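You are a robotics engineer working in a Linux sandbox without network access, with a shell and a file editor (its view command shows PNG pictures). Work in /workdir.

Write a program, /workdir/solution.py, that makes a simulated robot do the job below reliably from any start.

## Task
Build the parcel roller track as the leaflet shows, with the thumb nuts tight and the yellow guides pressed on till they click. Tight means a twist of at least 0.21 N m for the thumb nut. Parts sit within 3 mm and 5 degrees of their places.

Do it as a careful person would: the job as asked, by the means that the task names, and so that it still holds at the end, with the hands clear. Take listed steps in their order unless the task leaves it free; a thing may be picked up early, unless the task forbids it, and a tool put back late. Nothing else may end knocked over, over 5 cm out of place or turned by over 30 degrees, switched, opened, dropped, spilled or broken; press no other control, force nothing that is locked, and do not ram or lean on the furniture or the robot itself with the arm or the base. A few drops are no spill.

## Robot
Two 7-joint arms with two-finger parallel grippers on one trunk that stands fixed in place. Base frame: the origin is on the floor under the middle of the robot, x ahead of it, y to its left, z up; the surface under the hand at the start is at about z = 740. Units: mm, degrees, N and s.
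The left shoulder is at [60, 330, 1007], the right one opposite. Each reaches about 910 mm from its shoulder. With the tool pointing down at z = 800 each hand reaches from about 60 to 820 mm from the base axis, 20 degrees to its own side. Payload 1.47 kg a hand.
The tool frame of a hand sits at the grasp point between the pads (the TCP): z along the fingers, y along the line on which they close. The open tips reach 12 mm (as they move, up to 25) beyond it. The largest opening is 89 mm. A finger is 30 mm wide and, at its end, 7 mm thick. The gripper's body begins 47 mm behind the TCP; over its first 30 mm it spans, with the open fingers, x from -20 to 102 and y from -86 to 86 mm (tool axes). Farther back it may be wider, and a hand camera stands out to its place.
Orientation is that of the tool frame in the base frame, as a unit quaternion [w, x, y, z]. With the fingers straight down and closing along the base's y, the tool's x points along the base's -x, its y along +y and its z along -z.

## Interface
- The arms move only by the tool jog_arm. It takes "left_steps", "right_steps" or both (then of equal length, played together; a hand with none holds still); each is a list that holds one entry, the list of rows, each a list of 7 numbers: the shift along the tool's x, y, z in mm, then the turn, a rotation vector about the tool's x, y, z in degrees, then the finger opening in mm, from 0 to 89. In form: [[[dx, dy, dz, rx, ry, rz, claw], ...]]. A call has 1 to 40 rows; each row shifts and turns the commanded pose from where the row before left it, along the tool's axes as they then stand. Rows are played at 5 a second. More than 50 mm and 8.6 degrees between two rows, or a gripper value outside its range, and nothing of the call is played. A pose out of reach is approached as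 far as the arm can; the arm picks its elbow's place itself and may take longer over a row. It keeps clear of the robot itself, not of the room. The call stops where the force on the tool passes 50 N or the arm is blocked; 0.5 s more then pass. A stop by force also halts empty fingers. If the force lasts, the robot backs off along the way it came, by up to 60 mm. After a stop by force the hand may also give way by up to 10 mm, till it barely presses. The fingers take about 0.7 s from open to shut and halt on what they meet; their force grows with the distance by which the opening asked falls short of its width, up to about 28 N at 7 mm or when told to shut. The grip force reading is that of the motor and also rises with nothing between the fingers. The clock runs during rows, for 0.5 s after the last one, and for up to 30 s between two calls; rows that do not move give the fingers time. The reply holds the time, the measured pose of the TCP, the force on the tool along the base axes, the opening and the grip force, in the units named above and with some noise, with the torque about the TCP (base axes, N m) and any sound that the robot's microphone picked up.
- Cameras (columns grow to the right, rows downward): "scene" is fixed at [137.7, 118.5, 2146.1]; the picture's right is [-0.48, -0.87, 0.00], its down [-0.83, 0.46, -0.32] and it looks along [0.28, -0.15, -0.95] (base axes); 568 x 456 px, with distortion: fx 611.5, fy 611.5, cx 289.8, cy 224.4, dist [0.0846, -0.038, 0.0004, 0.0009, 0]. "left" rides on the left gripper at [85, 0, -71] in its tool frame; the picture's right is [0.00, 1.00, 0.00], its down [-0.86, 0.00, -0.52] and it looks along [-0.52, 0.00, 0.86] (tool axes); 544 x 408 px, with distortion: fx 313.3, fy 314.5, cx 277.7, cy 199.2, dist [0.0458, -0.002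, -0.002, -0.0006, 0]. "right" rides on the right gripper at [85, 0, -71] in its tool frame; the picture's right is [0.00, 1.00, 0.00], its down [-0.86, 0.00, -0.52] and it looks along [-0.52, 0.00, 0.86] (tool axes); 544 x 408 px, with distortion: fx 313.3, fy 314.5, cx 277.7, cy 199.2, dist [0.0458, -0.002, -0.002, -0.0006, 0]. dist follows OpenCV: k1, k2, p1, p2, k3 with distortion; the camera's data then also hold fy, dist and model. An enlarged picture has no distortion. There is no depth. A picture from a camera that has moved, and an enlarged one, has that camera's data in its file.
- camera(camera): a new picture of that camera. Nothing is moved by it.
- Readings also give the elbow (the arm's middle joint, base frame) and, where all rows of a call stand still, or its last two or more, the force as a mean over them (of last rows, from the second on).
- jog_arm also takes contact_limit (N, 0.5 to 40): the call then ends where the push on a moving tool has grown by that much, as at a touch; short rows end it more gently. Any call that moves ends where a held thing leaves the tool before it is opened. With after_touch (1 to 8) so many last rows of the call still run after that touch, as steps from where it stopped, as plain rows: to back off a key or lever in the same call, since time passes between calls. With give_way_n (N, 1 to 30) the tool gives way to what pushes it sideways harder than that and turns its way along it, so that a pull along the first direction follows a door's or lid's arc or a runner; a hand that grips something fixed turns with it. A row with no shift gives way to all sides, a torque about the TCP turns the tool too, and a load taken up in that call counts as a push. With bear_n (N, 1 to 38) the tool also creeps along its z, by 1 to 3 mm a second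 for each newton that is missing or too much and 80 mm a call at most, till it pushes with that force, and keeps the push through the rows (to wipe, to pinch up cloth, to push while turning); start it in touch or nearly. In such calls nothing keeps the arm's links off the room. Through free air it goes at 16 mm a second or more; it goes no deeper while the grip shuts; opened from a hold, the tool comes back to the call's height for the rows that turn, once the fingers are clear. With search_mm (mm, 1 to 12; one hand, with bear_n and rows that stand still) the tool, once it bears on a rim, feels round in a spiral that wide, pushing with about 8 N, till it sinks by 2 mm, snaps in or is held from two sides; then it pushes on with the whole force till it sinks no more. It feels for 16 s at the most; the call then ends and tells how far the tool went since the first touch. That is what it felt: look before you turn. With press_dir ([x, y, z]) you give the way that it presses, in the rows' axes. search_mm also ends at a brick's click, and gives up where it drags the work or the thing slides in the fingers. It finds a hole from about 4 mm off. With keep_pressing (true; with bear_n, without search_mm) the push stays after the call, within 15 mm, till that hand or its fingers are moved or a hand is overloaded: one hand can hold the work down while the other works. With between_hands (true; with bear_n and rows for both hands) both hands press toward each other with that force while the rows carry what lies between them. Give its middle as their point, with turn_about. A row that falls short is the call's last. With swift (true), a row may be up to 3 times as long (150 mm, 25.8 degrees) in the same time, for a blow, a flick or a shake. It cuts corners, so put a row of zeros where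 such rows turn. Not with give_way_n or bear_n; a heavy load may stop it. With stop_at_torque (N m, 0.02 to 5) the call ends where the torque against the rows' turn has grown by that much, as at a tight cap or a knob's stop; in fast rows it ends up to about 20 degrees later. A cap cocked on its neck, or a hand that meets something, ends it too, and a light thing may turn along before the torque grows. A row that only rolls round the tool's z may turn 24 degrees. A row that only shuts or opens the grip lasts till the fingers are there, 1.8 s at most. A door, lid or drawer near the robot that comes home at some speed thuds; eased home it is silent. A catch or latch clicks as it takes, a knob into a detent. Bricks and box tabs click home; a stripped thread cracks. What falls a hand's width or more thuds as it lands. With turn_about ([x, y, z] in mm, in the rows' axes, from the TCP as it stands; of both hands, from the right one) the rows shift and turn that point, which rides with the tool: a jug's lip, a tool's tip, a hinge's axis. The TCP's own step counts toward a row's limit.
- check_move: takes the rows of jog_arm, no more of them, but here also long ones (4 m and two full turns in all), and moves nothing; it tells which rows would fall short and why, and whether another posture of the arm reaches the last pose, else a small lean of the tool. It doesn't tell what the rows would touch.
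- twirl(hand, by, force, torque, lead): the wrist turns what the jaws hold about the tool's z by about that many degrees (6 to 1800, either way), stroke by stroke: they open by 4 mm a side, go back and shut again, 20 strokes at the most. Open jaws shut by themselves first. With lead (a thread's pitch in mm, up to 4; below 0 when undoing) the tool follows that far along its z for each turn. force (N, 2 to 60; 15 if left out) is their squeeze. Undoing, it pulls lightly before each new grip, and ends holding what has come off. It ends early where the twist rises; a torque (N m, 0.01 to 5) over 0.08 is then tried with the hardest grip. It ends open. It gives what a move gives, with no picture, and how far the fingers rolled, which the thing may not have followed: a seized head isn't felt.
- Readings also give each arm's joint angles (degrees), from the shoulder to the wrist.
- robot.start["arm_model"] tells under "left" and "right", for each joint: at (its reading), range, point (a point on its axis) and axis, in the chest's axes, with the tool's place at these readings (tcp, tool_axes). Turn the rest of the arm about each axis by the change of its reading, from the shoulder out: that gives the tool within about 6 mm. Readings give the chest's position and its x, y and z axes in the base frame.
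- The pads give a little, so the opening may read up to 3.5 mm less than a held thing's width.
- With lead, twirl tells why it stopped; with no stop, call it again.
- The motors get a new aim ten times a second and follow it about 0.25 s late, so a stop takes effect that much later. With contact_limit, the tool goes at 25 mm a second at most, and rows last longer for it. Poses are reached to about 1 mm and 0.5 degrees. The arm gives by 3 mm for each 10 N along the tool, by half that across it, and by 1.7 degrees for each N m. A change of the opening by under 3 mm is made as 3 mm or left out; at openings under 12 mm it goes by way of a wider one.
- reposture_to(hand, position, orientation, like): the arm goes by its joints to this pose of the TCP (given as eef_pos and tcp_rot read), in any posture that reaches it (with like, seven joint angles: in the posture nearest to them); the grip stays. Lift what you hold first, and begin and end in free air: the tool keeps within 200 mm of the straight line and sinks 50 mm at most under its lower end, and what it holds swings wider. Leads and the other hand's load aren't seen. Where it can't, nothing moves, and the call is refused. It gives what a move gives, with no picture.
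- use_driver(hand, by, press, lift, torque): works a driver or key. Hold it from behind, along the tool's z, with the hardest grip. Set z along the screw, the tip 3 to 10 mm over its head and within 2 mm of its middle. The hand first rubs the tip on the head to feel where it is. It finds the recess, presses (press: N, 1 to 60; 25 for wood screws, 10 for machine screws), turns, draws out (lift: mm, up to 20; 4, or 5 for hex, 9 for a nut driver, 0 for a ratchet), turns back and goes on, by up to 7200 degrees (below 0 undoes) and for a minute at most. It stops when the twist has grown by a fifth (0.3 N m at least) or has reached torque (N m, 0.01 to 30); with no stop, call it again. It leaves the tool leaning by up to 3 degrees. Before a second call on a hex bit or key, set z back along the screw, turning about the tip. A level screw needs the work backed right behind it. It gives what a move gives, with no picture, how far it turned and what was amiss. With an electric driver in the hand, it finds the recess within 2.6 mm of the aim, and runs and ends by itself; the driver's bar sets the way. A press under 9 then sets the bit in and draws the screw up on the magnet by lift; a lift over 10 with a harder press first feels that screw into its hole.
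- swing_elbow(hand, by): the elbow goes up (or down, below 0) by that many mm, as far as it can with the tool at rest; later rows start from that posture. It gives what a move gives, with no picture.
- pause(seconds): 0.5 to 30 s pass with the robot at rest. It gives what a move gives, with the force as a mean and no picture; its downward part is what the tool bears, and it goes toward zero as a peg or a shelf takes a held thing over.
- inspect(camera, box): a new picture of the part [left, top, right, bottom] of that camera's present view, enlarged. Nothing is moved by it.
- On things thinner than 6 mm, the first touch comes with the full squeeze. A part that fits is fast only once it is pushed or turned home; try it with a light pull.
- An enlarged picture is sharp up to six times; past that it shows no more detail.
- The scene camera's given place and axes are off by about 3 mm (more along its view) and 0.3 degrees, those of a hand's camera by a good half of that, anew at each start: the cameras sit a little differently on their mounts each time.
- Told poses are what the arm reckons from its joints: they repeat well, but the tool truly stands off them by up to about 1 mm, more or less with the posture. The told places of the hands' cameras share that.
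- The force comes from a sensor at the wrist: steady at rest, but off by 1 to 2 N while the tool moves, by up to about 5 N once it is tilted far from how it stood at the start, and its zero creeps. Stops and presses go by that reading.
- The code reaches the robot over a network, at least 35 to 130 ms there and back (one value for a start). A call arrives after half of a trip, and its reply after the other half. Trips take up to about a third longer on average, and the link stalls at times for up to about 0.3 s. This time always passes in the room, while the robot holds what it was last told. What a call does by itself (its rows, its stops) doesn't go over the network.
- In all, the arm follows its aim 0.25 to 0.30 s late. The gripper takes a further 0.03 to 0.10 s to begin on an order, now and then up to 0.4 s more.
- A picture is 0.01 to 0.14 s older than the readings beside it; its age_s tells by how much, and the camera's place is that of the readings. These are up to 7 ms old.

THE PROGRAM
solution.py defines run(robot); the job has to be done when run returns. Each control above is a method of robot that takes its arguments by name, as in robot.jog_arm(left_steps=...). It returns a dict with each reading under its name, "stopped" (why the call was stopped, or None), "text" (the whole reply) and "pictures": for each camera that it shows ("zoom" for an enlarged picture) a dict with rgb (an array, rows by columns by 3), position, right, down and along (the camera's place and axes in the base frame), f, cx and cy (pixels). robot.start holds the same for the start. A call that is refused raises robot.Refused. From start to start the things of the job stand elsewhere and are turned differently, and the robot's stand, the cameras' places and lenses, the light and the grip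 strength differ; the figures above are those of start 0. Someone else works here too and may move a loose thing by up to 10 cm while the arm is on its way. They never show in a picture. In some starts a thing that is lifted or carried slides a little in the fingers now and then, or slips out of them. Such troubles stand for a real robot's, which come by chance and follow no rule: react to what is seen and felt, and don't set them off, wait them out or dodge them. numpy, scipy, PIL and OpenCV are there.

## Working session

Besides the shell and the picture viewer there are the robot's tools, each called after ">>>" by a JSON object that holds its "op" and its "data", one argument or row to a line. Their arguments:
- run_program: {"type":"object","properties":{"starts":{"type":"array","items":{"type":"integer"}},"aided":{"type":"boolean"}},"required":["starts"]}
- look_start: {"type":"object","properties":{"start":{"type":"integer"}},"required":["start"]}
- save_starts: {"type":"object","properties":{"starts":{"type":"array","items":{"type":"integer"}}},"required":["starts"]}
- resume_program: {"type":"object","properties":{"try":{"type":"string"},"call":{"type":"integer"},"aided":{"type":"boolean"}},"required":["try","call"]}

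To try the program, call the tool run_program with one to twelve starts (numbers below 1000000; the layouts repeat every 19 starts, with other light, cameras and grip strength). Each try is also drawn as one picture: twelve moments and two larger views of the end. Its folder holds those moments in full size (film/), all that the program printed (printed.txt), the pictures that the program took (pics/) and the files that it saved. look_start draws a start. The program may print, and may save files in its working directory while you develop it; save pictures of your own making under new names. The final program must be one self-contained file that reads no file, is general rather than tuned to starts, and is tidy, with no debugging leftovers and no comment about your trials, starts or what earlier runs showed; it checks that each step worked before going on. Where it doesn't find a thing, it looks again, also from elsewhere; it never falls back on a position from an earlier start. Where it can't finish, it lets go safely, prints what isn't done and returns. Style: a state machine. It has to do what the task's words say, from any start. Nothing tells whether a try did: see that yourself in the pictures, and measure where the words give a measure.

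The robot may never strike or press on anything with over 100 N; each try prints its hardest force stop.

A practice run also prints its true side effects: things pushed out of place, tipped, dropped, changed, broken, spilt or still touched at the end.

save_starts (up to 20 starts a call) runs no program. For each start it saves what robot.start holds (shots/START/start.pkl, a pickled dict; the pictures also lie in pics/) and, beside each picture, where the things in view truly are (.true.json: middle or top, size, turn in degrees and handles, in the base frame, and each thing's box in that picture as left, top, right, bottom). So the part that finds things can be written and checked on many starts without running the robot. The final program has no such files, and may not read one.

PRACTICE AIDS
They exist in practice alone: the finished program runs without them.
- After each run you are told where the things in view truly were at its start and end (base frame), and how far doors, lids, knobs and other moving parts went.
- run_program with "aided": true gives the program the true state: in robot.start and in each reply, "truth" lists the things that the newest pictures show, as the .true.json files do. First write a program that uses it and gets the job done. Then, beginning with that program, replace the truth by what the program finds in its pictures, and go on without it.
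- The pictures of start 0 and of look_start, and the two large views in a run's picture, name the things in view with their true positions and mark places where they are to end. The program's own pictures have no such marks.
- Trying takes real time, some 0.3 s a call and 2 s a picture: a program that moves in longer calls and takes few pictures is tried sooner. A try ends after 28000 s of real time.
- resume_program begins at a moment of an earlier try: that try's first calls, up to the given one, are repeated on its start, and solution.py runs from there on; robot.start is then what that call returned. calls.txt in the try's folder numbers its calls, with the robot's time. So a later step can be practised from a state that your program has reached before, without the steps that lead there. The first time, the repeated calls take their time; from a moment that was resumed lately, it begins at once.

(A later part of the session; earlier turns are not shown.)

```bash
cd /workdir && grep -n "GRIP call 105" runs/027_start20/log.txt; awk '/^GRIP call 66/,/^RECOVER call 68/' runs/027_start20/log.txt | cut -c1-250; awk '/^GRIP call 105/,/^CHECK_BED call 148/' runs/027_start20/log.txt | cut -c1-250
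```

```text
125:GRIP call 105 t=143 cpu=48 slot 1 rail
GRIP call 66 t=87 cpu=26 slot 1 rail
   #67 t=88.4 jog_arm l n=3  p=[582.9, -205.0, 812.4] F=[0.0, 0.0, 0.2] T=[0.0, -0.01, 0.01] w=27.6  
   #68 t=89.6 jog_arm l n=8 {'contact_limit': 4.0} p=[583.3, -206.2, 812.2] F=[-0.2, -0.1, 0.9] T=[-0.03, 0.0, 0.01] w=27.9 stopped in row 3 (left hand): the force on the tool changed by as much as was asked; the commanded pose now lies on the row's 
PRINT Trouble in GRIP: the fingers met something on their way to the rail
!! TROUBLE in GRIP
RECOVER call 68 t=90 cpu=26 slot 1 rail
GRIP call 105 t=143 cpu=48 slot 1 rail
   #106 t=145.0 jog_arm l n=3  p=[598.4, -229.2, 813.4] F=[0.2, -0.2, 0.1] T=[0.03, 0.02, 0.02] w=27.6  
   #107 t=147.2 jog_arm l n=8 {'contact_limit': 4.0} p=[598.5, -228.8, 784.8] F=[-0.2, 0.2, 0.5] T=[0.0, 0.01, 0.0] w=27.6  
   #108 t=148.6 jog_arm l n=2  p=[598.6, -228.7, 784.9] F=[0.1, 0.3, 0.6] T=[-0.02, -0.02, 0.16] w=8.1  
   #109 t=149.9 jog_arm l n=4 {'contact_limit': np.float64(7.6)} p=[598.4, -229.4, 796.3] F=[0.2, 0.0, -2.3] T=[0.02, 0.27, 0.01] w=8.1  
PLACE call 109 t=150 cpu=48 slot 1 rail
   #110 t=156.2 jog_arm l n=26  p=[794.5, 134.3, 818.8] F=[-0.1, -0.5, -2.9] T=[0.29, 0.01, -0.01] w=8.1  
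   #111 camera left
  held [0.35, 0.51] change [1.5, 0.5, -5.2, -0.0, 1.8, -0.1] pose [798.9, 27.9, 794.6, 9.0, 2.0, -89.8]
  track match 0.67/36 change [0.28, 1.09, -0.73, 0.0, -0.0, 0.02] bed [735.4, 29.2, 756.1, 0.0, -0.0, -90.0]
   #112 t=157.4 jog_arm l n=2  p=[794.8, 136.1, 814.4] F=[0.0, -0.6, -2.7] T=[0.26, -0.01, 0.01] w=8.1  
   #113 t=159.5 jog_arm l n=16 {'contact_limit': 3.0} p=[795.6, 136.0, 801.5] F=[2.9, -1.3, -4.2] T=[0.26, -0.09, -0.12] w=8.1 stopped in row 8 (left hand): the force on the tool changed by as much as was asked; the commanded pose now lies on the row
   #114 t=161.5 jog_arm l n=7 {'contact_limit': 7.0} p=[793.7, 134.1, 820.8] F=[-0.2, -3.8, -4.1] T=[0.35, 0.03, -0.08] w=8.1  
   #115 camera left
  held [0.41, 0.47] change [-0.1, 0.1, -0.4, -0.0, 0.2, -0.0] pose [797.4, 27.0, 800.1, 9.0, 0.1, -90.2]
  track match 0.72/40 change [-0.01, 0.2, 0.18, 0.0, -0.0, 0.02] bed [735.6, 29.2, 756.3, 0.0, -0.0, -89.9]
   #116 t=162.7 jog_arm l n=2  p=[793.7, 135.0, 816.7] F=[-0.6, -4.5, -2.1] T=[-0.12, 0.0, -0.12] w=8.1  
   #117 t=163.9 jog_arm l n=16 {'contact_limit': 3.0} p=[793.8, 134.8, 814.2] F=[0.1, -4.2, -3.7] T=[0.18, -0.03, 0.05] w=8.1 stopped in row 3 (left hand): the force on the tool changed by as much as was asked; the commanded pose now lies on the row'
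   #118 t=165.1 jog_arm l n=3 {'contact_limit': 7.0} p=[793.6, 133.7, 819.4] F=[0.3, -4.9, -4.2] T=[0.22, -0.01, 0.02] w=8.1  
   #119 camera left
  held [0.45, 0.67] change [-1.4, 0.2, -6.7, -0.0, 6.2, 0.1] pose [798.3, 27.8, 792.5, 9.0, 6.0, -89.3]
  track match 0.65/48 change [-0.05, 0.1, 0.02, -0.0, -0.0, 0.09] bed [735.7, 29.2, 756.3, 0.0, -0.0, -89.9]
   #120 t=166.5 jog_arm l n=3  p=[795.8, 137.0, 808.7] F=[-0.8, -3.9, -4.1] T=[0.29, 0.02, -0.16] w=8.1  
   #121 t=168.3 jog_arm l n=16 {'contact_limit': 3.0} p=[795.7, 137.5, 802.6] F=[0.1, -3.6, -3.4] T=[0.23, -0.01, -0.01] w=8.1 stopped in row 6 (left hand): the force on the tool changed by as much as was asked; the commanded pose now lies on the row
   #122 t=169.9 jog_arm l n=5 {'contact_limit': 7.0} p=[794.5, 136.2, 813.8] F=[-0.3, -6.0, -4.6] T=[0.42, 0.03, -0.12] w=8.1  
   #123 camera left
  held [0.42, 0.65] change [0.1, -0.1, -6.4, -0.0, 4.0, -0.1] pose [798.9, 28.4, 789.8, 8.6, 5.0, -89.3]
  track match 0.68/52 change [0.08, -0.1, 0.18, 0.0, -0.0, 0.02] bed [735.6, 29.1, 756.5, 0.0, -0.0, -89.8]
   #124 t=171.2 jog_arm l n=3  p=[794.9, 139.5, 808.3] F=[-0.2, -4.8, -3.8] T=[0.25, 0.01, -0.04] w=8.1  
   #125 t=172.7 jog_arm l n=16 {'contact_limit': 3.0} p=[795.2, 139.8, 805.3] F=[0.1, -3.3, -3.0] T=[0.07, 0.01, 0.01] w=8.1 stopped in row 4 (left hand): the force on the tool changed by as much as was asked; the commanded pose now lies on the row's
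   #126 t=174.1 jog_arm l n=4 {'contact_limit': 7.0} p=[794.2, 139.1, 812.0] F=[0.0, -5.6, -4.7] T=[0.39, 0.04, -0.1] w=8.1  
   #127 camera left
  held [0.54, 0.68] change [0.5, 0.2, -4.3, -0.0, 1.8, -0.2] pose [798.9, 29.4, 791.9, 8.6, 2.5, -89.6]
  track match 0.70/58 change [-0.15, 0.39, 0.05, -0.0, -0.0, 0.01] bed [736.0, 29.3, 756.6, 0.0, -0.0, -89.8]
   #128 t=175.3 jog_arm l n=2  p=[796.3, 140.0, 807.8] F=[-0.3, -5.1, -4.4] T=[0.33, 0.02, -0.07] w=8.1  
   #129 t=176.8 jog_arm l n=16 {'contact_limit': 3.0} p=[796.3, 140.5, 803.7] F=[-0.4, -3.6, -3.5] T=[0.07, 0.01, -0.13] w=8.1 stopped in row 5 (left hand): the force on the tool changed by as much as was asked; the commanded pose now lies on the row
   #130 t=178.4 jog_arm l n=5 {'contact_limit': 7.0} p=[796.2, 139.7, 813.5] F=[-0.3, -5.1, -4.5] T=[0.32, 0.05, -0.17] w=8.1  
   #131 camera left
  held [0.49, 0.68] change [-0.2, -0.3, -4.4, -0.0, 2.6, 0.0] pose [800.0, 29.5, 792.9, 8.4, 3.1, -89.8]
  track match 0.77/52 change [-0.29, -0.34, -0.02, -0.0, -0.0, -0.05] bed [735.6, 29.6, 756.5, -0.0, -0.0, -89.9]
   #132 t=179.8 jog_arm l n=3  p=[796.5, 141.4, 806.8] F=[-0.7, -4.2, -4.2] T=[0.41, 0.02, -0.13] w=8.1  
   #133 t=181.7 jog_arm l n=16 {'contact_limit': 3.0} p=[796.8, 142.0, 800.7] F=[-0.5, -3.4, -3.1] T=[0.13, 0.06, -0.11] w=8.1 stopped in row 6 (left hand): the force on the tool changed by as much as was asked; the commanded pose now lies on the row
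   #134 t=183.2 jog_arm l n=5 {'contact_limit': 7.0} p=[796.2, 140.5, 813.4] F=[-0.5, -5.5, -4.6] T=[0.35, 0.04, -0.12] w=8.1  
   #135 camera left
  held [0.44, 0.64] change [0.3, -0.3, -6.3, -0.0, 3.3, 0.0] pose [799.8, 29.1, 792.3, 8.9, 3.4, -89.8]
  track match 0.78/57 change [0.11, -0.06, 0.1, -0.0, -0.0, -0.04] bed [735.6, 29.5, 756.6, -0.0, -0.0, -89.9]
   #136 t=184.6 jog_arm l n=3  p=[795.2, 142.3, 807.4] F=[-0.9, -4.2, -4.6] T=[0.39, 0.06, -0.26] w=8.1  
   #137 t=186.2 jog_arm l n=16 {'contact_limit': 3.0} p=[795.1, 142.9, 803.0] F=[-0.8, -2.9, -2.4] T=[-0.01, 0.06, -0.25] w=8.1 stopped in row 5 (left hand): the force on the tool changed by as much as was asked; the commanded pose now lies on the ro
   #138 t=187.6 jog_arm l n=4 {'contact_limit': 7.0} p=[795.0, 141.6, 812.6] F=[-0.5, -5.4, -4.4] T=[0.42, 0.06, -0.2] w=8.1  
   #139 camera left
  held [0.41, 0.65] change [-0.3, -0.0, -6.5, -0.0, 3.9, -0.1] pose [799.1, 29.3, 791.8, 9.0, 3.8, -89.5]
  track match 0.72/63 change [0.22, -0.01, -0.1, 0.0, 0.0, -0.02] bed [735.6, 29.2, 756.5, -0.0, -0.0, -89.9]
   #140 t=189.0 jog_arm l n=3  p=[794.8, 143.6, 805.8] F=[-0.1, -5.8, -4.3] T=[0.3, 0.06, -0.13] w=8.1  
   #141 t=190.6 jog_arm l n=16 {'contact_limit': 3.0} p=[795.2, 144.2, 802.3] F=[-0.7, -3.2, -2.9] T=[0.02, 0.01, -0.12] w=8.1 stopped in row 5 (left hand): the force on the tool changed by as much as was asked; the commanded pose now lies on the row
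   #142 t=192.0 jog_arm l n=4 {'contact_limit': 7.0} p=[794.8, 143.4, 810.3] F=[-0.5, -5.6, -4.6] T=[0.34, 0.06, -0.2] w=8.1  
   #143 camera left
  held [0.45, 0.67] change [0.6, -0.0, -7.1, -0.0, 3.6, -0.1] pose [799.1, 29.3, 790.6, 9.2, 3.4, -89.5]
  track match 0.71/69 change [-0.22, 0.13, -0.13, 0.0, 0.0, 0.04] bed [735.7, 29.5, 756.4, 0.0, -0.0, -89.9]
PRINT Trouble in PLACE: the rail has slid too far in the fingers
!! TROUBLE in PLACE
SET_DOWN call 143 t=192 cpu=50 slot 1 rail
   #144 t=193.7 jog_arm l n=4 {'contact_limit': 7.0} p=[794.0, 141.7, 822.2] F=[-0.6, -7.1, -5.2] T=[0.28, 0.06, -0.19] w=8.1  
PRINT Trouble in SET_DOWN: there is no room to set the rail down
!! TROUBLE in SET_DOWN
RECOVER call 144 t=194 cpu=52 slot 1 rail
   #145 t=197.0 jog_arm l n=22 {'contact_limit': 3.0} p=[794.1, 142.6, 811.6] F=[0.0, -2.5, -3.9] T=[0.2, 0.04, -0.05] w=8.1 stopped in row 5 (left hand): the force on the tool changed by as much as was asked; the commanded pose now lies on the row's
   #146 t=198.1 jog_arm l n=2  p=[794.3, 143.0, 813.3] F=[0.3, -0.6, -0.5] T=[0.0, 0.0, 0.01] w=13.7  
   #147 t=202.6 jog_arm l n=19  p=[524.2, 216.5, 958.7] F=[-0.1, -0.3, -0.1] T=[0.05, -0.02, 0.0] w=88.8  
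   #148 t=204.6 reposture_to l n=0  p=[259.7, 520.2, 1000.5] F=[0.0, -0.1, -0.2] T=[0.02, 0.0, 0.0] w=88.8  
CHECK_BED call 148 t=205 cpu=52 slot 1 rail
```

View /workdir/runs/027_start20/film.png

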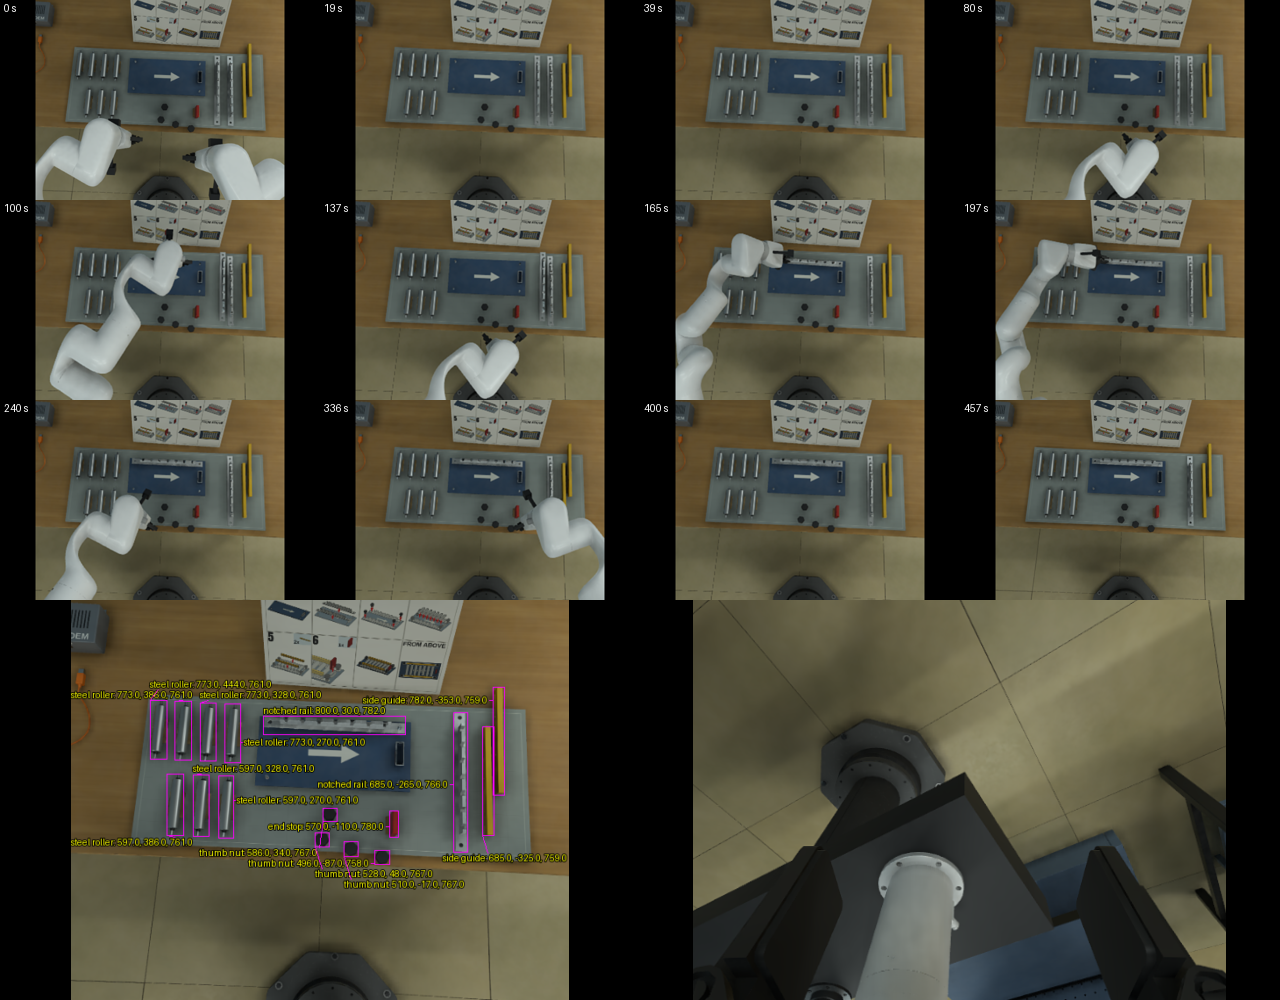

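```bash
cd /workdir && ls -d runs/*_start1 runs/*_start20; for r in $(ls -d runs/*_start1 runs/*_start20); do echo == $r; [ -f $r/log.txt ] && awk '/^PLACE call/{n++} n>=1&&n<=1' $r/log.txt | awk '/^CHECK call/{exit} {print}' | cut -c1-200 | head -24; done
```

```text
runs/007_start1
runs/013_start1
runs/016_start1
runs/019_start1
runs/020_start1
runs/023_start20
runs/026_start1
runs/027_start20
== runs/007_start1
== runs/013_start1
== runs/016_start1
== runs/019_start1
PLACE call 66 t=120 cpu=47 slot 1 rail
   #67 t=125.5 jog_arm r n=23  p=[798.1, -75.6, 818.0] F=[0.0, -0.5, -2.2] T=[-0.19, -0.02, 0.01] w=8.1  
   #68 camera right
  held [0.7, 0.71] change [-0.7, 0.5, -0.8, -0.0, 0.6, 0.1] pose [801.5, 28.2, 800.8, -12.1, 0.4, 89.9]
  track match 0.75/45 change [-0.01, -0.64, 0.13, -0.0, 0.0, 0.02] bed [734.5, 29.3, 756.2, -0.0, 0.0, -89.8]
   #69 t=126.8 jog_arm r n=2  p=[797.6, -74.8, 810.9] F=[0.2, -0.4, -2.2] T=[-0.17, 0.02, 0.03] w=8.1  
   #70 t=128.2 jog_arm r n=13 {'contact_limit': 3.0} p=[797.9, -74.5, 808.7] F=[-0.2, -0.8, -1.2] T=[0.09, -0.03, 0.01] w=8.1 stopped in row 4 (right hand): the force on the tool changed by as much as
   #71 t=129.5 jog_arm r n=3  p=[797.3, -74.6, 816.8] F=[0.1, -0.6, -2.4] T=[-0.15, 0.0, 0.02] w=8.1  
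   #72 camera right
  held [0.73, 0.73] change [-0.0, -0.5, -0.3, -0.0, 0.2, 0.1] pose [800.2, 29.2, 799.3, -12.1, 0.6, 90.5]
  track match 0.76/45 change [0.06, 0.27, 0.1, -0.0, -0.0, -0.0] bed [734.8, 29.3, 756.3, -0.0, -0.0, -89.8]
   #73 t=130.7 jog_arm r n=2  p=[797.3, -75.6, 810.5] F=[0.2, -0.4, -2.1] T=[-0.21, 0.04, 0.03] w=8.1  
   #74 t=132.1 jog_arm r n=13 {'contact_limit': 3.0} p=[797.1, -75.8, 808.5] F=[0.0, -0.9, -1.6] T=[-0.09, 0.02, 0.03] w=8.1 stopped in row 4 (right hand): the force on the tool changed by as much as 
   #75 t=133.3 jog_arm r n=3  p=[796.6, -76.3, 816.4] F=[0.1, -0.5, -2.3] T=[-0.17, 0.01, 0.01] w=8.1  
   #76 camera right
  held [0.72, 0.72] change [0.0, 0.2, -0.3, -0.0, 0.1, 0.0] pose [800.2, 27.7, 799.9, -11.8, 0.1, 90.0]
  track match 0.76/44 change [0.04, -0.24, -0.08, 0.0, 0.0, -0.01] bed [734.6, 29.2, 756.2, -0.0, -0.0, -89.8]
   #77 t=134.5 jog_arm r n=2  p=[797.5, -73.4, 810.3] F=[-0.2, -0.7, -2.2] T=[-0.17, -0.01, 0.01] w=8.1  
   #78 t=135.9 jog_arm r n=13 {'contact_limit': 3.0} p=[797.1, -73.6, 808.6] F=[-0.3, -0.5, -1.6] T=[-0.06, 0.0, 0.06] w=8.1 stopped in row 4 (right hand): the force on the tool changed by as much as 
   #79 t=137.2 jog_arm r n=3  p=[797.1, -73.6, 816.8] F=[0.1, -0.5, -2.2] T=[-0.19, 0.02, 0.03] w=8.1  
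   #80 camera right
  held [0.73, 0.73] change [0.0, -0.2, -0.2, -0.0, 0.1, 0.0] pose [800.9, 30.4, 800.1, -11.8, 0.1, 90.0]
  track match 0.76/44 change [-0.06, 0.25, 0.02, 0.0, -0.0, 0.01] bed [734.8, 29.3, 756.2, -0.0, -0.0, -89.8]
   #81 t=138.4 jog_arm r n=2  p=[798.3, -75.0, 810.6] F=[0.1, -0.5, -2.2] T=[-0.19, 0.01, 0.02] w=8.1  
== runs/020_start1
PLACE call 22 t=40 cpu=12 slot 1 rail
   #23 t=45.7 jog_arm l n=25  p=[795.5, 133.7, 819.2] F=[0.0, 0.9, -0.4] T=[-0.39, 0.01, -0.02] w=8.1  
   #24 camera left
  held [0.46, 0.65] change [-0.3, 0.2, -5.4, 0.0, 3.2, 0.1] pose [799.4, 29.5, 796.9, 9.1, 2.4, -89.5]
  track match 0.77/35 change [-1.76, -0.49, -0.04, -0.0, 0.0, 0.03] bed [734.8, 31.0, 756.0, 0.0, -0.0, -90.0]
   #25 t=47.1 jog_arm l n=2  p=[795.6, 136.4, 812.4] F=[-0.1, -0.2, -2.2] T=[0.21, 0.01, -0.02] w=8.1  
   #26 t=50.3 jog_arm l n=13 {'contact_limit': 3.0} p=[795.4, 136.0, 792.9] F=[-0.2, 0.6, -1.5] T=[0.14, 0.02, -0.01] w=8.1 stopped in row 13 (left hand): the force on the tool changed by as much as w
   #27 t=51.5 jog_arm l n=2  p=[796.2, 135.9, 793.6] F=[1.9, 0.3, 1.2] T=[-0.13, -0.02, 0.02] w=14.0  
== runs/023_start20
PLACE call 44 t=71 cpu=13 slot 1 rail
   #45 t=77.2 jog_arm l n=25  p=[794.8, 129.9, 817.1] F=[-0.1, -0.2, -2.9] T=[0.24, -0.02, 0.01] w=8.1  
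   #46 camera left
  held [0.66, 0.67] change [0.8, 0.8, 0.3, 0.0, 0.5, -0.1] pose [798.4, 27.5, 799.3, 9.0, 0.5, -90.1]
  track match 0.69/25 change [-1.21, 0.9, -0.17, 0.0, 0.0, -0.01] bed [735.1, 29.8, 755.8, 0.0, -0.0, -90.0]
   #47 t=78.3 jog_arm l n=2  p=[795.2, 131.9, 809.8] F=[-0.1, -0.3, -2.8] T=[0.28, -0.02, 0.01] w=8.1  
   #48 t=81.3 jog_arm l n=16 {'contact_limit': 3.0} p=[795.6, 132.2, 792.9] F=[1.3, -0.6, -1.9] T=[0.29, -0.01, -0.07] w=8.1 stopped in row 12 (left hand): the force on the tool changed by as much as 
   #49 t=82.4 jog_arm l n=2  p=[796.3, 132.0, 793.7] F=[1.4, -0.8, 0.8] T=[0.04, -0.05, 0.03] w=14.0  
== runs/026_start1
== runs/027_start20
PLACE call 109 t=150 cpu=48 slot 1 rail
   #110 t=156.2 jog_arm l n=26  p=[794.5, 134.3, 818.8] F=[-0.1, -0.5, -2.9] T=[0.29, 0.01, -0.01] w=8.1  
   #111 camera left
  held [0.35, 0.51] change [1.5, 0.5, -5.2, -0.0, 1.8, -0.1] pose [798.9, 27.9, 794.6, 9.0, 2.0, -89.8]
  track match 0.67/36 change [0.28, 1.09, -0.73, 0.0, -0.0, 0.02] bed [735.4, 29.2, 756.1, 0.0, -0.0, -90.0]
   #112 t=157.4 jog_arm l n=2  p=[794.8, 136.1, 814.4] F=[0.0, -0.6, -2.7] T=[0.26, -0.01, 0.01] w=8.1  
   #113 t=159.5 jog_arm l n=16 {'contact_limit': 3.0} p=[795.6, 136.0, 801.5] F=[2.9, -1.3, -4.2] T=[0.26, -0.09, -0.12] w=8.1 stopped in row 8 (left hand): the force on the tool changed by as much as
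   #114 t=161.5 jog_arm l n=7 {'contact_limit': 7.0} p=[793.7, 134.1, 820.8] F=[-0.2, -3.8, -4.1] T=[0.35, 0.03, -0.08] w=8.1  
   #115 camera left
  held [0.41, 0.47] change [-0.1, 0.1, -0.4, -0.0, 0.2, -0.0] pose [797.4, 27.0, 800.1, 9.0, 0.1, -90.2]
  track match 0.72/40 change [-0.01, 0.2, 0.18, 0.0, -0.0, 0.02] bed [735.6, 29.2, 756.3, 0.0, -0.0, -89.9]
   #116 t=162.7 jog_arm l n=2  p=[793.7, 135.0, 816.7] F=[-0.6, -4.5, -2.1] T=[-0.12, 0.0, -0.12] w=8.1  
   #117 t=163.9 jog_arm l n=16 {'contact_limit': 3.0} p=[793.8, 134.8, 814.2] F=[0.1, -4.2, -3.7] T=[0.18, -0.03, 0.05] w=8.1 stopped in row 3 (left hand): the force on the tool changed by as much as 
   #118 t=165.1 jog_arm l n=3 {'contact_limit': 7.0} p=[793.6, 133.7, 819.4] F=[0.3, -4.9, -4.2] T=[0.22, -0.01, 0.02] w=8.1  
   #119 camera left
  held [0.45, 0.67] change [-1.4, 0.2, -6.7, -0.0, 6.2, 0.1] pose [798.3, 27.8, 792.5, 9.0, 6.0, -89.3]
  track match 0.65/48 change [-0.05, 0.1, 0.02, -0.0, -0.0, 0.09] bed [735.7, 29.2, 756.3, 0.0, -0.0, -89.9]
   #120 t=166.5 jog_arm l n=3  p=[795.8, 137.0, 808.7] F=[-0.8, -3.9, -4.1] T=[0.29, 0.02, -0.16] w=8.1  
   #121 t=168.3 jog_arm l n=16 {'contact_limit': 3.0} p=[795.7, 137.5, 802.6] F=[0.1, -3.6, -3.4] T=[0.23, -0.01, -0.01] w=8.1 stopped in row 6 (left hand): the force on the tool changed by as much as
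   #122 t=169.9 jog_arm l n=5 {'contact_limit': 7.0} p=[794.5, 136.2, 813.8] F=[-0.3, -6.0, -4.6] T=[0.42, 0.03, -0.12] w=8.1  
   #123 camera left
  held [0.42, 0.65] change [0.1, -0.1, -6.4, -0.0, 4.0, -0.1] pose [798.9, 28.4, 789.8, 8.6, 5.0, -89.3]
  track match 0.68/52 change [0.08, -0.1, 0.18, 0.0, -0.0, 0.02] bed [735.6, 29.1, 756.5, 0.0, -0.0, -89.8]
   #124 t=171.2 jog_arm l n=3  p=[794.9, 139.5, 808.3] F=[-0.2, -4.8, -3.8] T=[0.25, 0.01, -0.04] w=8.1  
```

```bash
cd /workdir && cat dev/lg.sh dev/sum.py dev/ed.py; cat dev/vt.py | head -80; for r in runs/027_start26 runs/027_start4 runs/027_start11; do echo == $r; grep -A14 "^PLACE call" $r/log.txt | grep "contact_limit': 3.0" | cut -c1-150 | head -20; done
```

```text
#!/bin/bash
# lg.sh run from to : log between two call numbers (all) ; lg.sh run : short
if [ -z "$2" ]; then grep -v '^   #\|^  found\|TROUBLE' runs/$1/log.txt | cut -c1-220
else awk -v a=$2 -v b=$3 '{ if ($1 ~ /^#/) c=substr($1,2)+0; if ($2=="call") c=$3+0; if (c>=a && c<=b) print }' runs/$1/log.txt | grep -v '^  found' | sed 's/jog_arm //' | cut -c1-260; fi
import sys,re
# one line per placing: pecks, in-hand, misfit
for run in sys.argv[1:]:
    print(run); line=''; state=''
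    for l in open(f'/workdir/runs/{run}/log.txt'):
        m=re.match(r'([A-Z_]+) call (\d+) t=(\d+) cpu=\d+ slot (\d+) (.*)',l)
        if m:
            state=m[1]
            if state=='LOOK':
                print(line); line=f' {m[4]:>2} {m[5][-5:]:5s} #{m[2]} t{m[3]}'
            elif state not in('CHOOSE','APPROACH','GRIP','PLACE','CHECK'): line+=f' {state[:4]}#{m[2]}'
        elif l.startswith('  plan') and state=='APPROACH':
            m=re.search(r'plan (\w+) (\w)\w+ cost (\S+).*tool-in-part \[(.*?)\]',l)
            if m: t=[float(x) for x in m[4].split(',')]; line+=f' {m[2]}({t[0]:.0f},{t[4]:.0f})'
        elif l.startswith('  closely'): line+=' c'+re.search(r'match (\S+)/',l)[1][1:]
        elif l.startswith('  held'):
            m=re.search(r'held (\[.*?\]) change (\[.*?\])',l); c=eval(m[2]); line+=f' H{max(eval(m[1])):.2f}({c[0]},{c[2]},{c[4]})'.replace('0.','.')
        elif l.startswith('  track') and state!='REVIEW': line+=' T'+re.search(r'match (\S+)/',l)[1][1:]
        elif l.startswith('  laid') and state!='REVIEW':
            m=re.search(r'match (\S+)/.*?(misfit.*|NONE)',l); line+=f' L{m[1][1:]}{re.sub(" +"," ",m[2].replace("misfit ",""))}'
        elif l.startswith('PRINT'): line+=' !!'+l[6:].strip().replace('Trouble in ','')[:50]
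        elif 'heard' in l: line+=' '+l[l.index('heard'):].strip()[:20].strip("']")
    print(line)
import glob
def sub(old,new,count=1):
    hits=[p for p in glob.glob('/workdir/dev/src/*.py')+['/workdir/dev/dbg.py'] if old in open(p).read()]
    assert len(hits)==1,(hits,old[:80])
    s=open(hits[0]).read(); assert count==0 or s.count(old)==count,(s.count(old),old[:80])
    open(hits[0],'w').write(s.replace(old,new))
def between(start,end,new):
    hits=[p for p in glob.glob('/workdir/dev/src/*.py') if start in open(p).read()]
    assert len(hits)==1,(hits,start)
    s=open(hits[0]).read(); a=s.index(start); b=s.index(end,a+len(start)) if end else len(s)
    open(hits[0],'w').write(s[:a]+new+s[b:])
# helpers for looking at fits while developing
import sys,glob,json,pickle,os
src=''.join(open(f).read()+'\n\n' for f in sorted(glob.glob('/workdir/dev/src/*.py')))
open('/tmp/sol.py','w').write(src); sys.path.insert(0,'/tmp')
from sol import *
from PIL import Image
np.set_printoptions(suppress=True,precision=2,linewidth=200)
BEDS={0:(635,-120),7:(635,-120),16:(635,-120),1:(735,30),2:(685,-70),10:(685,-70),11:(685,-70),18:(685,-70),3:(635,30),4:(635,-70),14:(635,-70),5:(585,-20),6:(685,-120),17:(685,-120),8:(685,-170),15:(685,-170),9:(585,-120),12:(635,-20),13:(685,-20)}
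def load(path):
    d=json.load(open(path[:-4]+'.json')); d['rgb']=np.array(Image.open(path).convert('RGB')); return d
def draw(view,items,scale=2,crop=None,others=()):
    im=cv2.resize((255*(view.rgb/255)**0.7).astype(np.uint8),None,fx=scale,fy=scale,interpolation=cv2.INTER_CUBIC)
    im[cv2.resize(view.blind,im.shape[1::-1],interpolation=cv2.INTER_NEAREST)>0,2]=120
    allp=[]
    for shape,pose in items:
        o=view.outline(shape,pose,others)
        if not len(o.points): continue
        uv=o.pixels(pose); r=o.response(uv[:,None])[:,0]; allp.append(uv)
        for p,q in zip(uv,r):
            cv2.circle(im,tuple(int(v) for v in ((p+.5)*scale-.5)*16),12,(int(255*(1-q)),int(255*q),0),-1,cv2.LINE_AA,4)
    if crop and allp:
        a=np.vstack(allp); lo=np.maximum((a.min(0)-crop)*scale,0).astype(int); hi=((a.max(0)+crop)*scale).astype(int); im=im[lo[1]:hi[1],lo[0]:hi[0]]
    return im
def sheet(ims,cols,out='/workdir/view/a.png',cell=None):
    if cell: ims=[cv2.resize(i,None,fx=min(cell[0]/i.shape[1],cell[1]/i.shape[0]),fy=min(cell[0]/i.shape[1],cell[1]/i.shape[0]),interpolation=cv2.INTER_AREA) for i in ims]
    W=max(i.shape[1] for i in ims);H=max(i.shape[0] for i in ims); M=np.zeros((H*((len(ims)+cols-1)//cols),W*cols,3),np.uint8)
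    for k,i in enumerate(ims): M[k//cols*H:k//cols*H+i.shape[0],k%cols*W:k%cols*W+i.shape[1]]=i
    Image.fromarray(M).save(out)
def show(p): return np.r_[p[:3,3],Rotation.from_matrix(p[:3,:3]).as_euler('xyz',degrees=True)]
def unpack(d):
    v=View.__new__(View); v.pose=d['pose'].copy(); v.focus=d['focus']; v.centre=d['centre']; v.dist=d['dist']; v.blind=d['blind']
    v.rgb=cv2.GaussianBlur(d['raw'].astype(np.float32),(0,0),0.7) if 'raw' in d else d['rgb'].astype(np.float32); return v
def datas(): 
    for f in sorted(glob.glob('/workdir/runs/*/data.pkl')): yield int(f.split('start')[1].split('/')[0]),pickle.load(open(f,'rb'))
def truebed(s): return shift(*BEDS[s%19],756)@turn(z=-90)
KINDS=(RAIL,NUT,ROLLER,GUIDE,STOP)
NM={"rail":"notched rail","thumb nut":"thumb nut","roller":"steel roller","side guide":"side guide","end stop":"end stop"}
import sol as _sol
_NAMED = {}
for _n, _k in dict(RAIL=RAIL, NUT=NUT, ROLLER=ROLLER, GUIDE=GUIDE, STOP=STOP).items():
    _NAMED[_n] = _k
    for _i, _l in enumerate(_k.lies):
        _NAMED[f"{_n}.{_i}"] = _l; _NAMED[f"{_n}.{_i}.shape"] = _l.shape
for _n in "BED ROOM CHOCKS Job Arm Table Slot Part Plan View Shape Solid State Fit".split(): _NAMED[_n] = getattr(_sol,_n)
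def _vs(self,d): self.__dict__.update(d); self.rgb=self.rgb.astype(np.float32)
View.__setstate__=_vs
def snap(run,call):
    """the last snapshot made before that call"""
    fs=[f for f in glob.glob(f'/workdir/runs/{run}/snap/*.pkl') if int(os.path.basename(f)[:4])<call]
    order=[f"{int(l.split()[2]):04d}_{l.split()[0]}.pkl" for l in open(f'/workdir/runs/{run}/log.txt') if re.match(r'[A-Z_]+ call',l)]
    f=max(fs,key=lambda f:len(order)-order[::-1].index(os.path.basename(f)))
    class U(pickle.Unpickler):
        def persistent_load(self,key): return None if key=='robot' else _NAMED[key]
    job,*_=U(open(f,'rb')).load(); return job,State[os.path.basename(f)[5:-4]]
_looks={}
def looks(run):
    if run not in _looks:
        L=pickle.load(open(f'/workdir/runs/{run}/looks.pkl','rb'))
        files=sorted((f for f in glob.glob(f'/workdir/runs/{run}/pics/*.png') if re.search('(left|right).png',f) and not os.path.basename(f).startswith('000')),key=lambda f:int(os.path.basename(f).split('_')[0]))
        for l,f in zip(L,files[len(files)-len(L):]): l['file']=f
        _looks[run]={l['call']:l for l in L}
    return _looks[run]
def getview(run,call):
    l=looks(run)[call]; v=View(load(l['file'])); v.pose=l['pose']
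    v.blind=v.mask([place(l['tool'],c) for c in finger_blocks(l['width'])]); v.tool=l['tool']; v.truth=l['truth']; return v
def scenes(run,cam='scene'):
    """the stitched scene views of a run, in order"""
    fs=sorted(glob.glob(f'/workdir/runs/{run}/pics/*.png'),key=lambda f:int(os.path.basename(f).split('_')[0])); out=[]
    for i,f in enumerate(fs):
        if re.search(cam+'.png',f) and len(fs)>i+9 and all(g.endswith('zoom.png') for g in fs[i+1:i+10]): out.append(fs[i:i+10])
    return out
def scene(run,k,fix=None):
    fs=scenes(run)[k]; v=stitch(load(fs[0]),[load(f) for f in fs[1:]])
    if fix is not None: v.pose=fix@v.pose
    return v
def overs(run):
    """the hand overviews of a run"""
    L=pickle.load(open(f'/workdir/runs/{run}/over.pkl','rb')); S=scenes(run,'(left|right)'); out=[]
    for l,fs in zip(L,S):
        v=stitch(load(fs[0]),[load(f) for f in fs[1:]]); v.pose=l['pose']; v.blind=np.unpackbits(l['blind'])[:v.blind.size].reshape(v.blind.shape); v.call=l['call']; v.truth=l['truth']; out.append(v)
== runs/027_start26
   #98 t=122.9 jog_arm r n=16 {'contact_limit': 3.0} p=[701.0, -119.0, 791.3] F=[0.1, -0.2, -2.2] T=[0.02, 0.02, -0.01] w=8.0 stopped in row 14 (right
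   #113 t=154.9 jog_arm r n=16 {'contact_limit': 3.0} p=[569.9, -119.7, 790.6] F=[-0.1, -0.2, -1.7] T=[0.14, 0.01, 0.01] w=8.0 stopped in row 14 (righ
   #130 t=182.3 jog_arm r n=10 {'contact_limit': 3.0} p=[697.5, -271.7, 815.5] F=[-0.1, -0.3, 0.7] T=[-0.02, 0.02, -0.02] w=30.8 stopped in row 7 (rig
   #230 t=383.7 jog_arm r n=10 {'contact_limit': 3.0} p=[568.7, -271.6, 816.2] F=[0.5, 0.0, 0.5] T=[-0.01, 0.06, 0.01] w=30.8 stopped in row 6 (right 
   #271 t=531.5 jog_arm l n=10 {'contact_limit': 3.0} p=[698.4, 33.9, 816.0] F=[0.5, -0.6, 0.7] T=[0.09, 0.05, 0.01] w=30.8 stopped in row 7 (left han
   #307 t=662.4 jog_arm l n=10 {'contact_limit': 3.0} p=[569.3, 32.2, 816.7] F=[0.5, -0.3, 0.6] T=[0.07, 0.09, 0.01] w=30.8 stopped in row 7 (left han
   #349 t=810.9 jog_arm r n=15 {'contact_limit': 3.0} p=[598.5, -233.2, 798.1] F=[0.0, -0.5, 0.5] T=[0.06, 0.01, -0.01] w=24.4 stopped in row 13 (righ
   #364 t=835.5 jog_arm r n=15 {'contact_limit': 3.0} p=[635.1, -195.5, 799.6] F=[-0.3, -0.2, -0.1] T=[0.06, -0.05, -0.03] w=24.4 stopped in row 12 (r
   #382 t=864.1 jog_arm l n=15 {'contact_limit': 3.0} p=[600.7, -157.5, 799.5] F=[0.2, -0.5, 0.8] T=[0.06, 0.11, 0.03] w=24.4 stopped in row 12 (left 
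   #400 t=896.6 jog_arm r n=15 {'contact_limit': 3.0} p=[634.4, -119.6, 799.3] F=[-0.1, -0.6, -0.2] T=[0.08, -0.04, -0.05] w=24.4 stopped in row 12 (r
   #418 t=925.4 jog_arm l n=15 {'contact_limit': 3.0} p=[604.5, -82.0, 799.6] F=[0.3, -0.7, 0.7] T=[0.08, 0.05, 0.02] w=24.4 stopped in row 12 (left h
   #433 t=950.3 jog_arm l n=15 {'contact_limit': 3.0} p=[635.0, -44.0, 798.9] F=[-0.1, 1.0, 1.1] T=[0.08, -0.02, 0.11] w=24.4 stopped in row 13 (left 
   #448 t=975.2 jog_arm l n=15 {'contact_limit': 3.0} p=[634.1, -6.2, 798.6] F=[1.0, -0.5, 0.2] T=[0.07, 0.05, 0.0] w=24.4 stopped in row 13 (left han
   #468 t=1010.5 jog_arm r n=9 {'contact_limit': 3.0} p=[700.6, -194.1, 819.2] F=[-0.3, -0.2, 0.2] T=[0.1, -0.07, -0.04] w=13.6 stopped in row 6 (righ
   #496 t=1056.5 jog_arm r n=9 {'contact_limit': 3.0} p=[569.2, -44.5, 820.7] F=[-0.9, -0.6, -0.3] T=[0.11, -0.02, 0.11] w=13.6 stopped in row 6 (righ
   #526 t=1101.8 jog_arm r n=17 {'contact_limit': 3.0} p=[635.2, -270.9, 835.6] F=[-0.4, -0.4, -0.1] T=[0.06, -0.06, -0.05] w=12.0 stopped in row 6 (r
== runs/027_start4
   #98 t=120.9 jog_arm r n=16 {'contact_limit': 3.0} p=[701.0, -69.4, 791.0] F=[0.0, 0.5, -1.5] T=[-0.19, 0.03, -0.01] w=8.1 stopped in row 14 (right 
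   #119 t=174.3 jog_arm r n=16 {'contact_limit': 3.0} p=[569.3, -69.5, 790.5] F=[0.2, 0.1, -2.6] T=[-0.01, 0.04, 0.01] w=8.1 stopped in row 14 (right 
   #136 t=202.8 jog_arm r n=10 {'contact_limit': 3.0} p=[701.3, -222.0, 815.3] F=[0.3, 0.5, -0.5] T=[-0.06, 0.05, 0.02] w=30.7 stopped in row 6 (right
   #172 t=338.1 jog_arm r n=10 {'contact_limit': 3.0} p=[568.6, -221.5, 816.3] F=[-0.4, 0.0, 0.1] T=[0.0, -0.08, 0.02] w=30.7 stopped in row 6 (right 
   #210 t=473.6 jog_arm l n=10 {'contact_limit': 3.0} p=[701.4, 81.3, 815.5] F=[0.2, -0.4, 0.2] T=[-0.02, -0.03, 0.01] w=30.7 stopped in row 7 (left h
   #245 t=602.3 jog_arm l n=10 {'contact_limit': 3.0} p=[568.7, 81.5, 816.4] F=[-0.1, -0.2, 0.4] T=[-0.01, 0.02, -0.01] w=30.7 stopped in row 7 (left 
   #282 t=737.0 jog_arm l n=15 {'contact_limit': 3.0} p=[597.7, -184.0, 798.7] F=[0.2, 0.1, 0.0] T=[0.0, 0.09, 0.01] w=24.5 stopped in row 13 (left ha
   #300 t=769.9 jog_arm r n=15 {'contact_limit': 3.0} p=[634.5, -145.8, 799.5] F=[0.1, -0.8, -1.1] T=[0.12, -0.07, -0.01] w=24.5 stopped in row 13 (ri
   #318 t=800.3 jog_arm l n=15 {'contact_limit': 3.0} p=[631.4, -107.6, 801.7] F=[0.0, -0.2, -0.6] T=[0.03, -0.03, 0.0] w=24.5 stopped in row 12 (left
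   #333 t=825.1 jog_arm l n=15 {'contact_limit': 3.0} p=[620.1, -70.1, 799.8] F=[-0.2, 0.3, 0.2] T=[-0.01, -0.06, -0.01] w=24.5 stopped in row 12 (lef
   #348 t=850.4 jog_arm l n=15 {'contact_limit': 3.0} p=[634.6, -32.0, 799.0] F=[0.1, 1.2, 0.2] T=[0.0, 0.03, -0.11] w=24.5 stopped in row 13 (left ha
   #447 t=965.6 jog_arm l n=15 {'contact_limit': 3.0} p=[634.3, 6.1, 799.6] F=[0.1, 0.7, 0.3] T=[-0.01, 0.02, -0.01] w=24.5 stopped in row 13 (left ha
   #462 t=990.4 jog_arm l n=15 {'contact_limit': 3.0} p=[634.4, 44.0, 801.9] F=[0.2, 0.2, 0.5] T=[-0.03, 0.1, 0.0] w=24.5 stopped in row 13 (left hand
   #482 t=1027.2 jog_arm r n=9 {'contact_limit': 3.0} p=[700.1, -146.4, 818.5] F=[-1.0, -0.6, -1.0] T=[0.13, -0.1, 0.06] w=13.6 stopped in row 8 (righ
   #541 t=1129.6 jog_arm r n=9 {'contact_limit': 3.0} p=[568.4, 6.2, 820.0] F=[-0.4, -0.5, -1.2] T=[0.07, -0.06, 0.0] w=13.6 stopped in row 6 (right h
   #571 t=1175.8 jog_arm r n=17 {'contact_limit': 3.0} p=[634.6, -222.3, 836.0] F=[-0.8, -0.6, -1.9] T=[0.11, -0.07, -0.02] w=12.1 stopped in row 7 (r
== runs/027_start11
   #74 t=112.0 jog_arm r n=16 {'contact_limit': 3.0} p=[748.4, -73.3, 789.9] F=[0.2, 0.4, -1.8] T=[0.08, 0.05, -0.01] w=7.9 stopped in row 14 (right h
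   #89 t=145.5 jog_arm r n=16 {'contact_limit': 3.0} p=[618.5, -69.0, 790.3] F=[0.1, 0.1, -1.8] T=[-0.09, 0.03, -0.03] w=7.9 stopped in row 14 (right 
   #106 t=174.9 jog_arm r n=10 {'contact_limit': 3.0} p=[747.0, -222.5, 815.7] F=[3.8, 0.0, -0.1] T=[-0.02, -0.01, -0.01] w=30.8 stopped in row 7 (rig
   #141 t=309.3 jog_arm r n=10 {'contact_limit': 3.0} p=[618.6, -221.4, 817.0] F=[0.4, -0.1, 0.2] T=[-0.02, 0.03, -0.01] w=30.8 stopped in row 6 (righ
   #179 t=446.0 jog_arm l n=10 {'contact_limit': 3.0} p=[747.8, 83.5, 815.5] F=[-0.7, -0.2, -0.2] T=[0.02, -0.07, 0.0] w=30.8 stopped in row 7 (left h
   #214 t=575.3 jog_arm l n=10 {'contact_limit': 3.0} p=[618.9, 82.5, 816.4] F=[-0.6, -0.1, 0.1] T=[0.05, -0.05, 0.0] w=30.8 stopped in row 7 (left ha
   #251 t=714.4 jog_arm l n=15 {'contact_limit': 3.0} p=[643.3, -183.0, 797.1] F=[0.3, -1.8, 0.2] T=[-0.02, -0.14, 0.04] w=24.5 stopped in row 13 (lef
   #269 t=747.5 jog_arm r n=15 {'contact_limit': 3.0} p=[668.9, -145.8, 799.5] F=[-0.1, 0.0, 0.2] T=[0.0, -0.1, 0.0] w=24.5 stopped in row 13 (right h
   #287 t=778.7 jog_arm l n=15 {'contact_limit': 3.0} p=[647.1, -108.1, 799.0] F=[-0.6, -0.1, -0.5] T=[-0.01, -0.1, -0.02] w=24.5 stopped in row 12 (l
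   #302 t=803.1 jog_arm l n=15 {'contact_limit': 3.0} p=[651.1, -70.3, 800.4] F=[-0.2, -0.3, -0.2] T=[0.02, 0.0, 0.03] w=24.5 stopped in row 12 (left 
   #317 t=827.9 jog_arm l n=15 {'contact_limit': 3.0} p=[680.6, -32.5, 801.8] F=[-0.1, -0.1, -0.1] T=[0.0, -0.09, -0.02] w=24.5 stopped in row 13 (lef
   #332 t=853.3 jog_arm l n=15 {'contact_limit': 3.0} p=[669.3, 5.3, 799.9] F=[-0.5, -0.1, -0.2] T=[-0.03, -0.16, -0.02] w=24.5 stopped in row 13 (lef
   #347 t=878.7 jog_arm l n=15 {'contact_limit': 3.0} p=[684.3, 43.7, 799.5] F=[-0.2, 0.0, 0.1] T=[0.01, -0.08, -0.03] w=24.5 stopped in row 12 (left 
   #367 t=914.9 jog_arm r n=9 {'contact_limit': 3.0} p=[748.0, -77.2, 820.1] F=[0.5, 1.4, 0.0] T=[-0.1, 0.04, -0.08] w=13.7 stopped in row 7 (right ha
   #426 t=1019.0 jog_arm r n=9 {'contact_limit': 3.0} p=[617.7, 4.2, 819.7] F=[0.1, 0.0, 0.4] T=[0.05, -0.04, 0.02] w=13.7 stopped in row 6 (right han
   #457 t=1068.0 jog_arm r n=17 {'contact_limit': 3.0} p=[684.1, -221.8, 820.0] F=[0.2, -0.4, 0.2] T=[0.07, -0.02, -0.01] w=12.1 stopped in row 14 (ri
```

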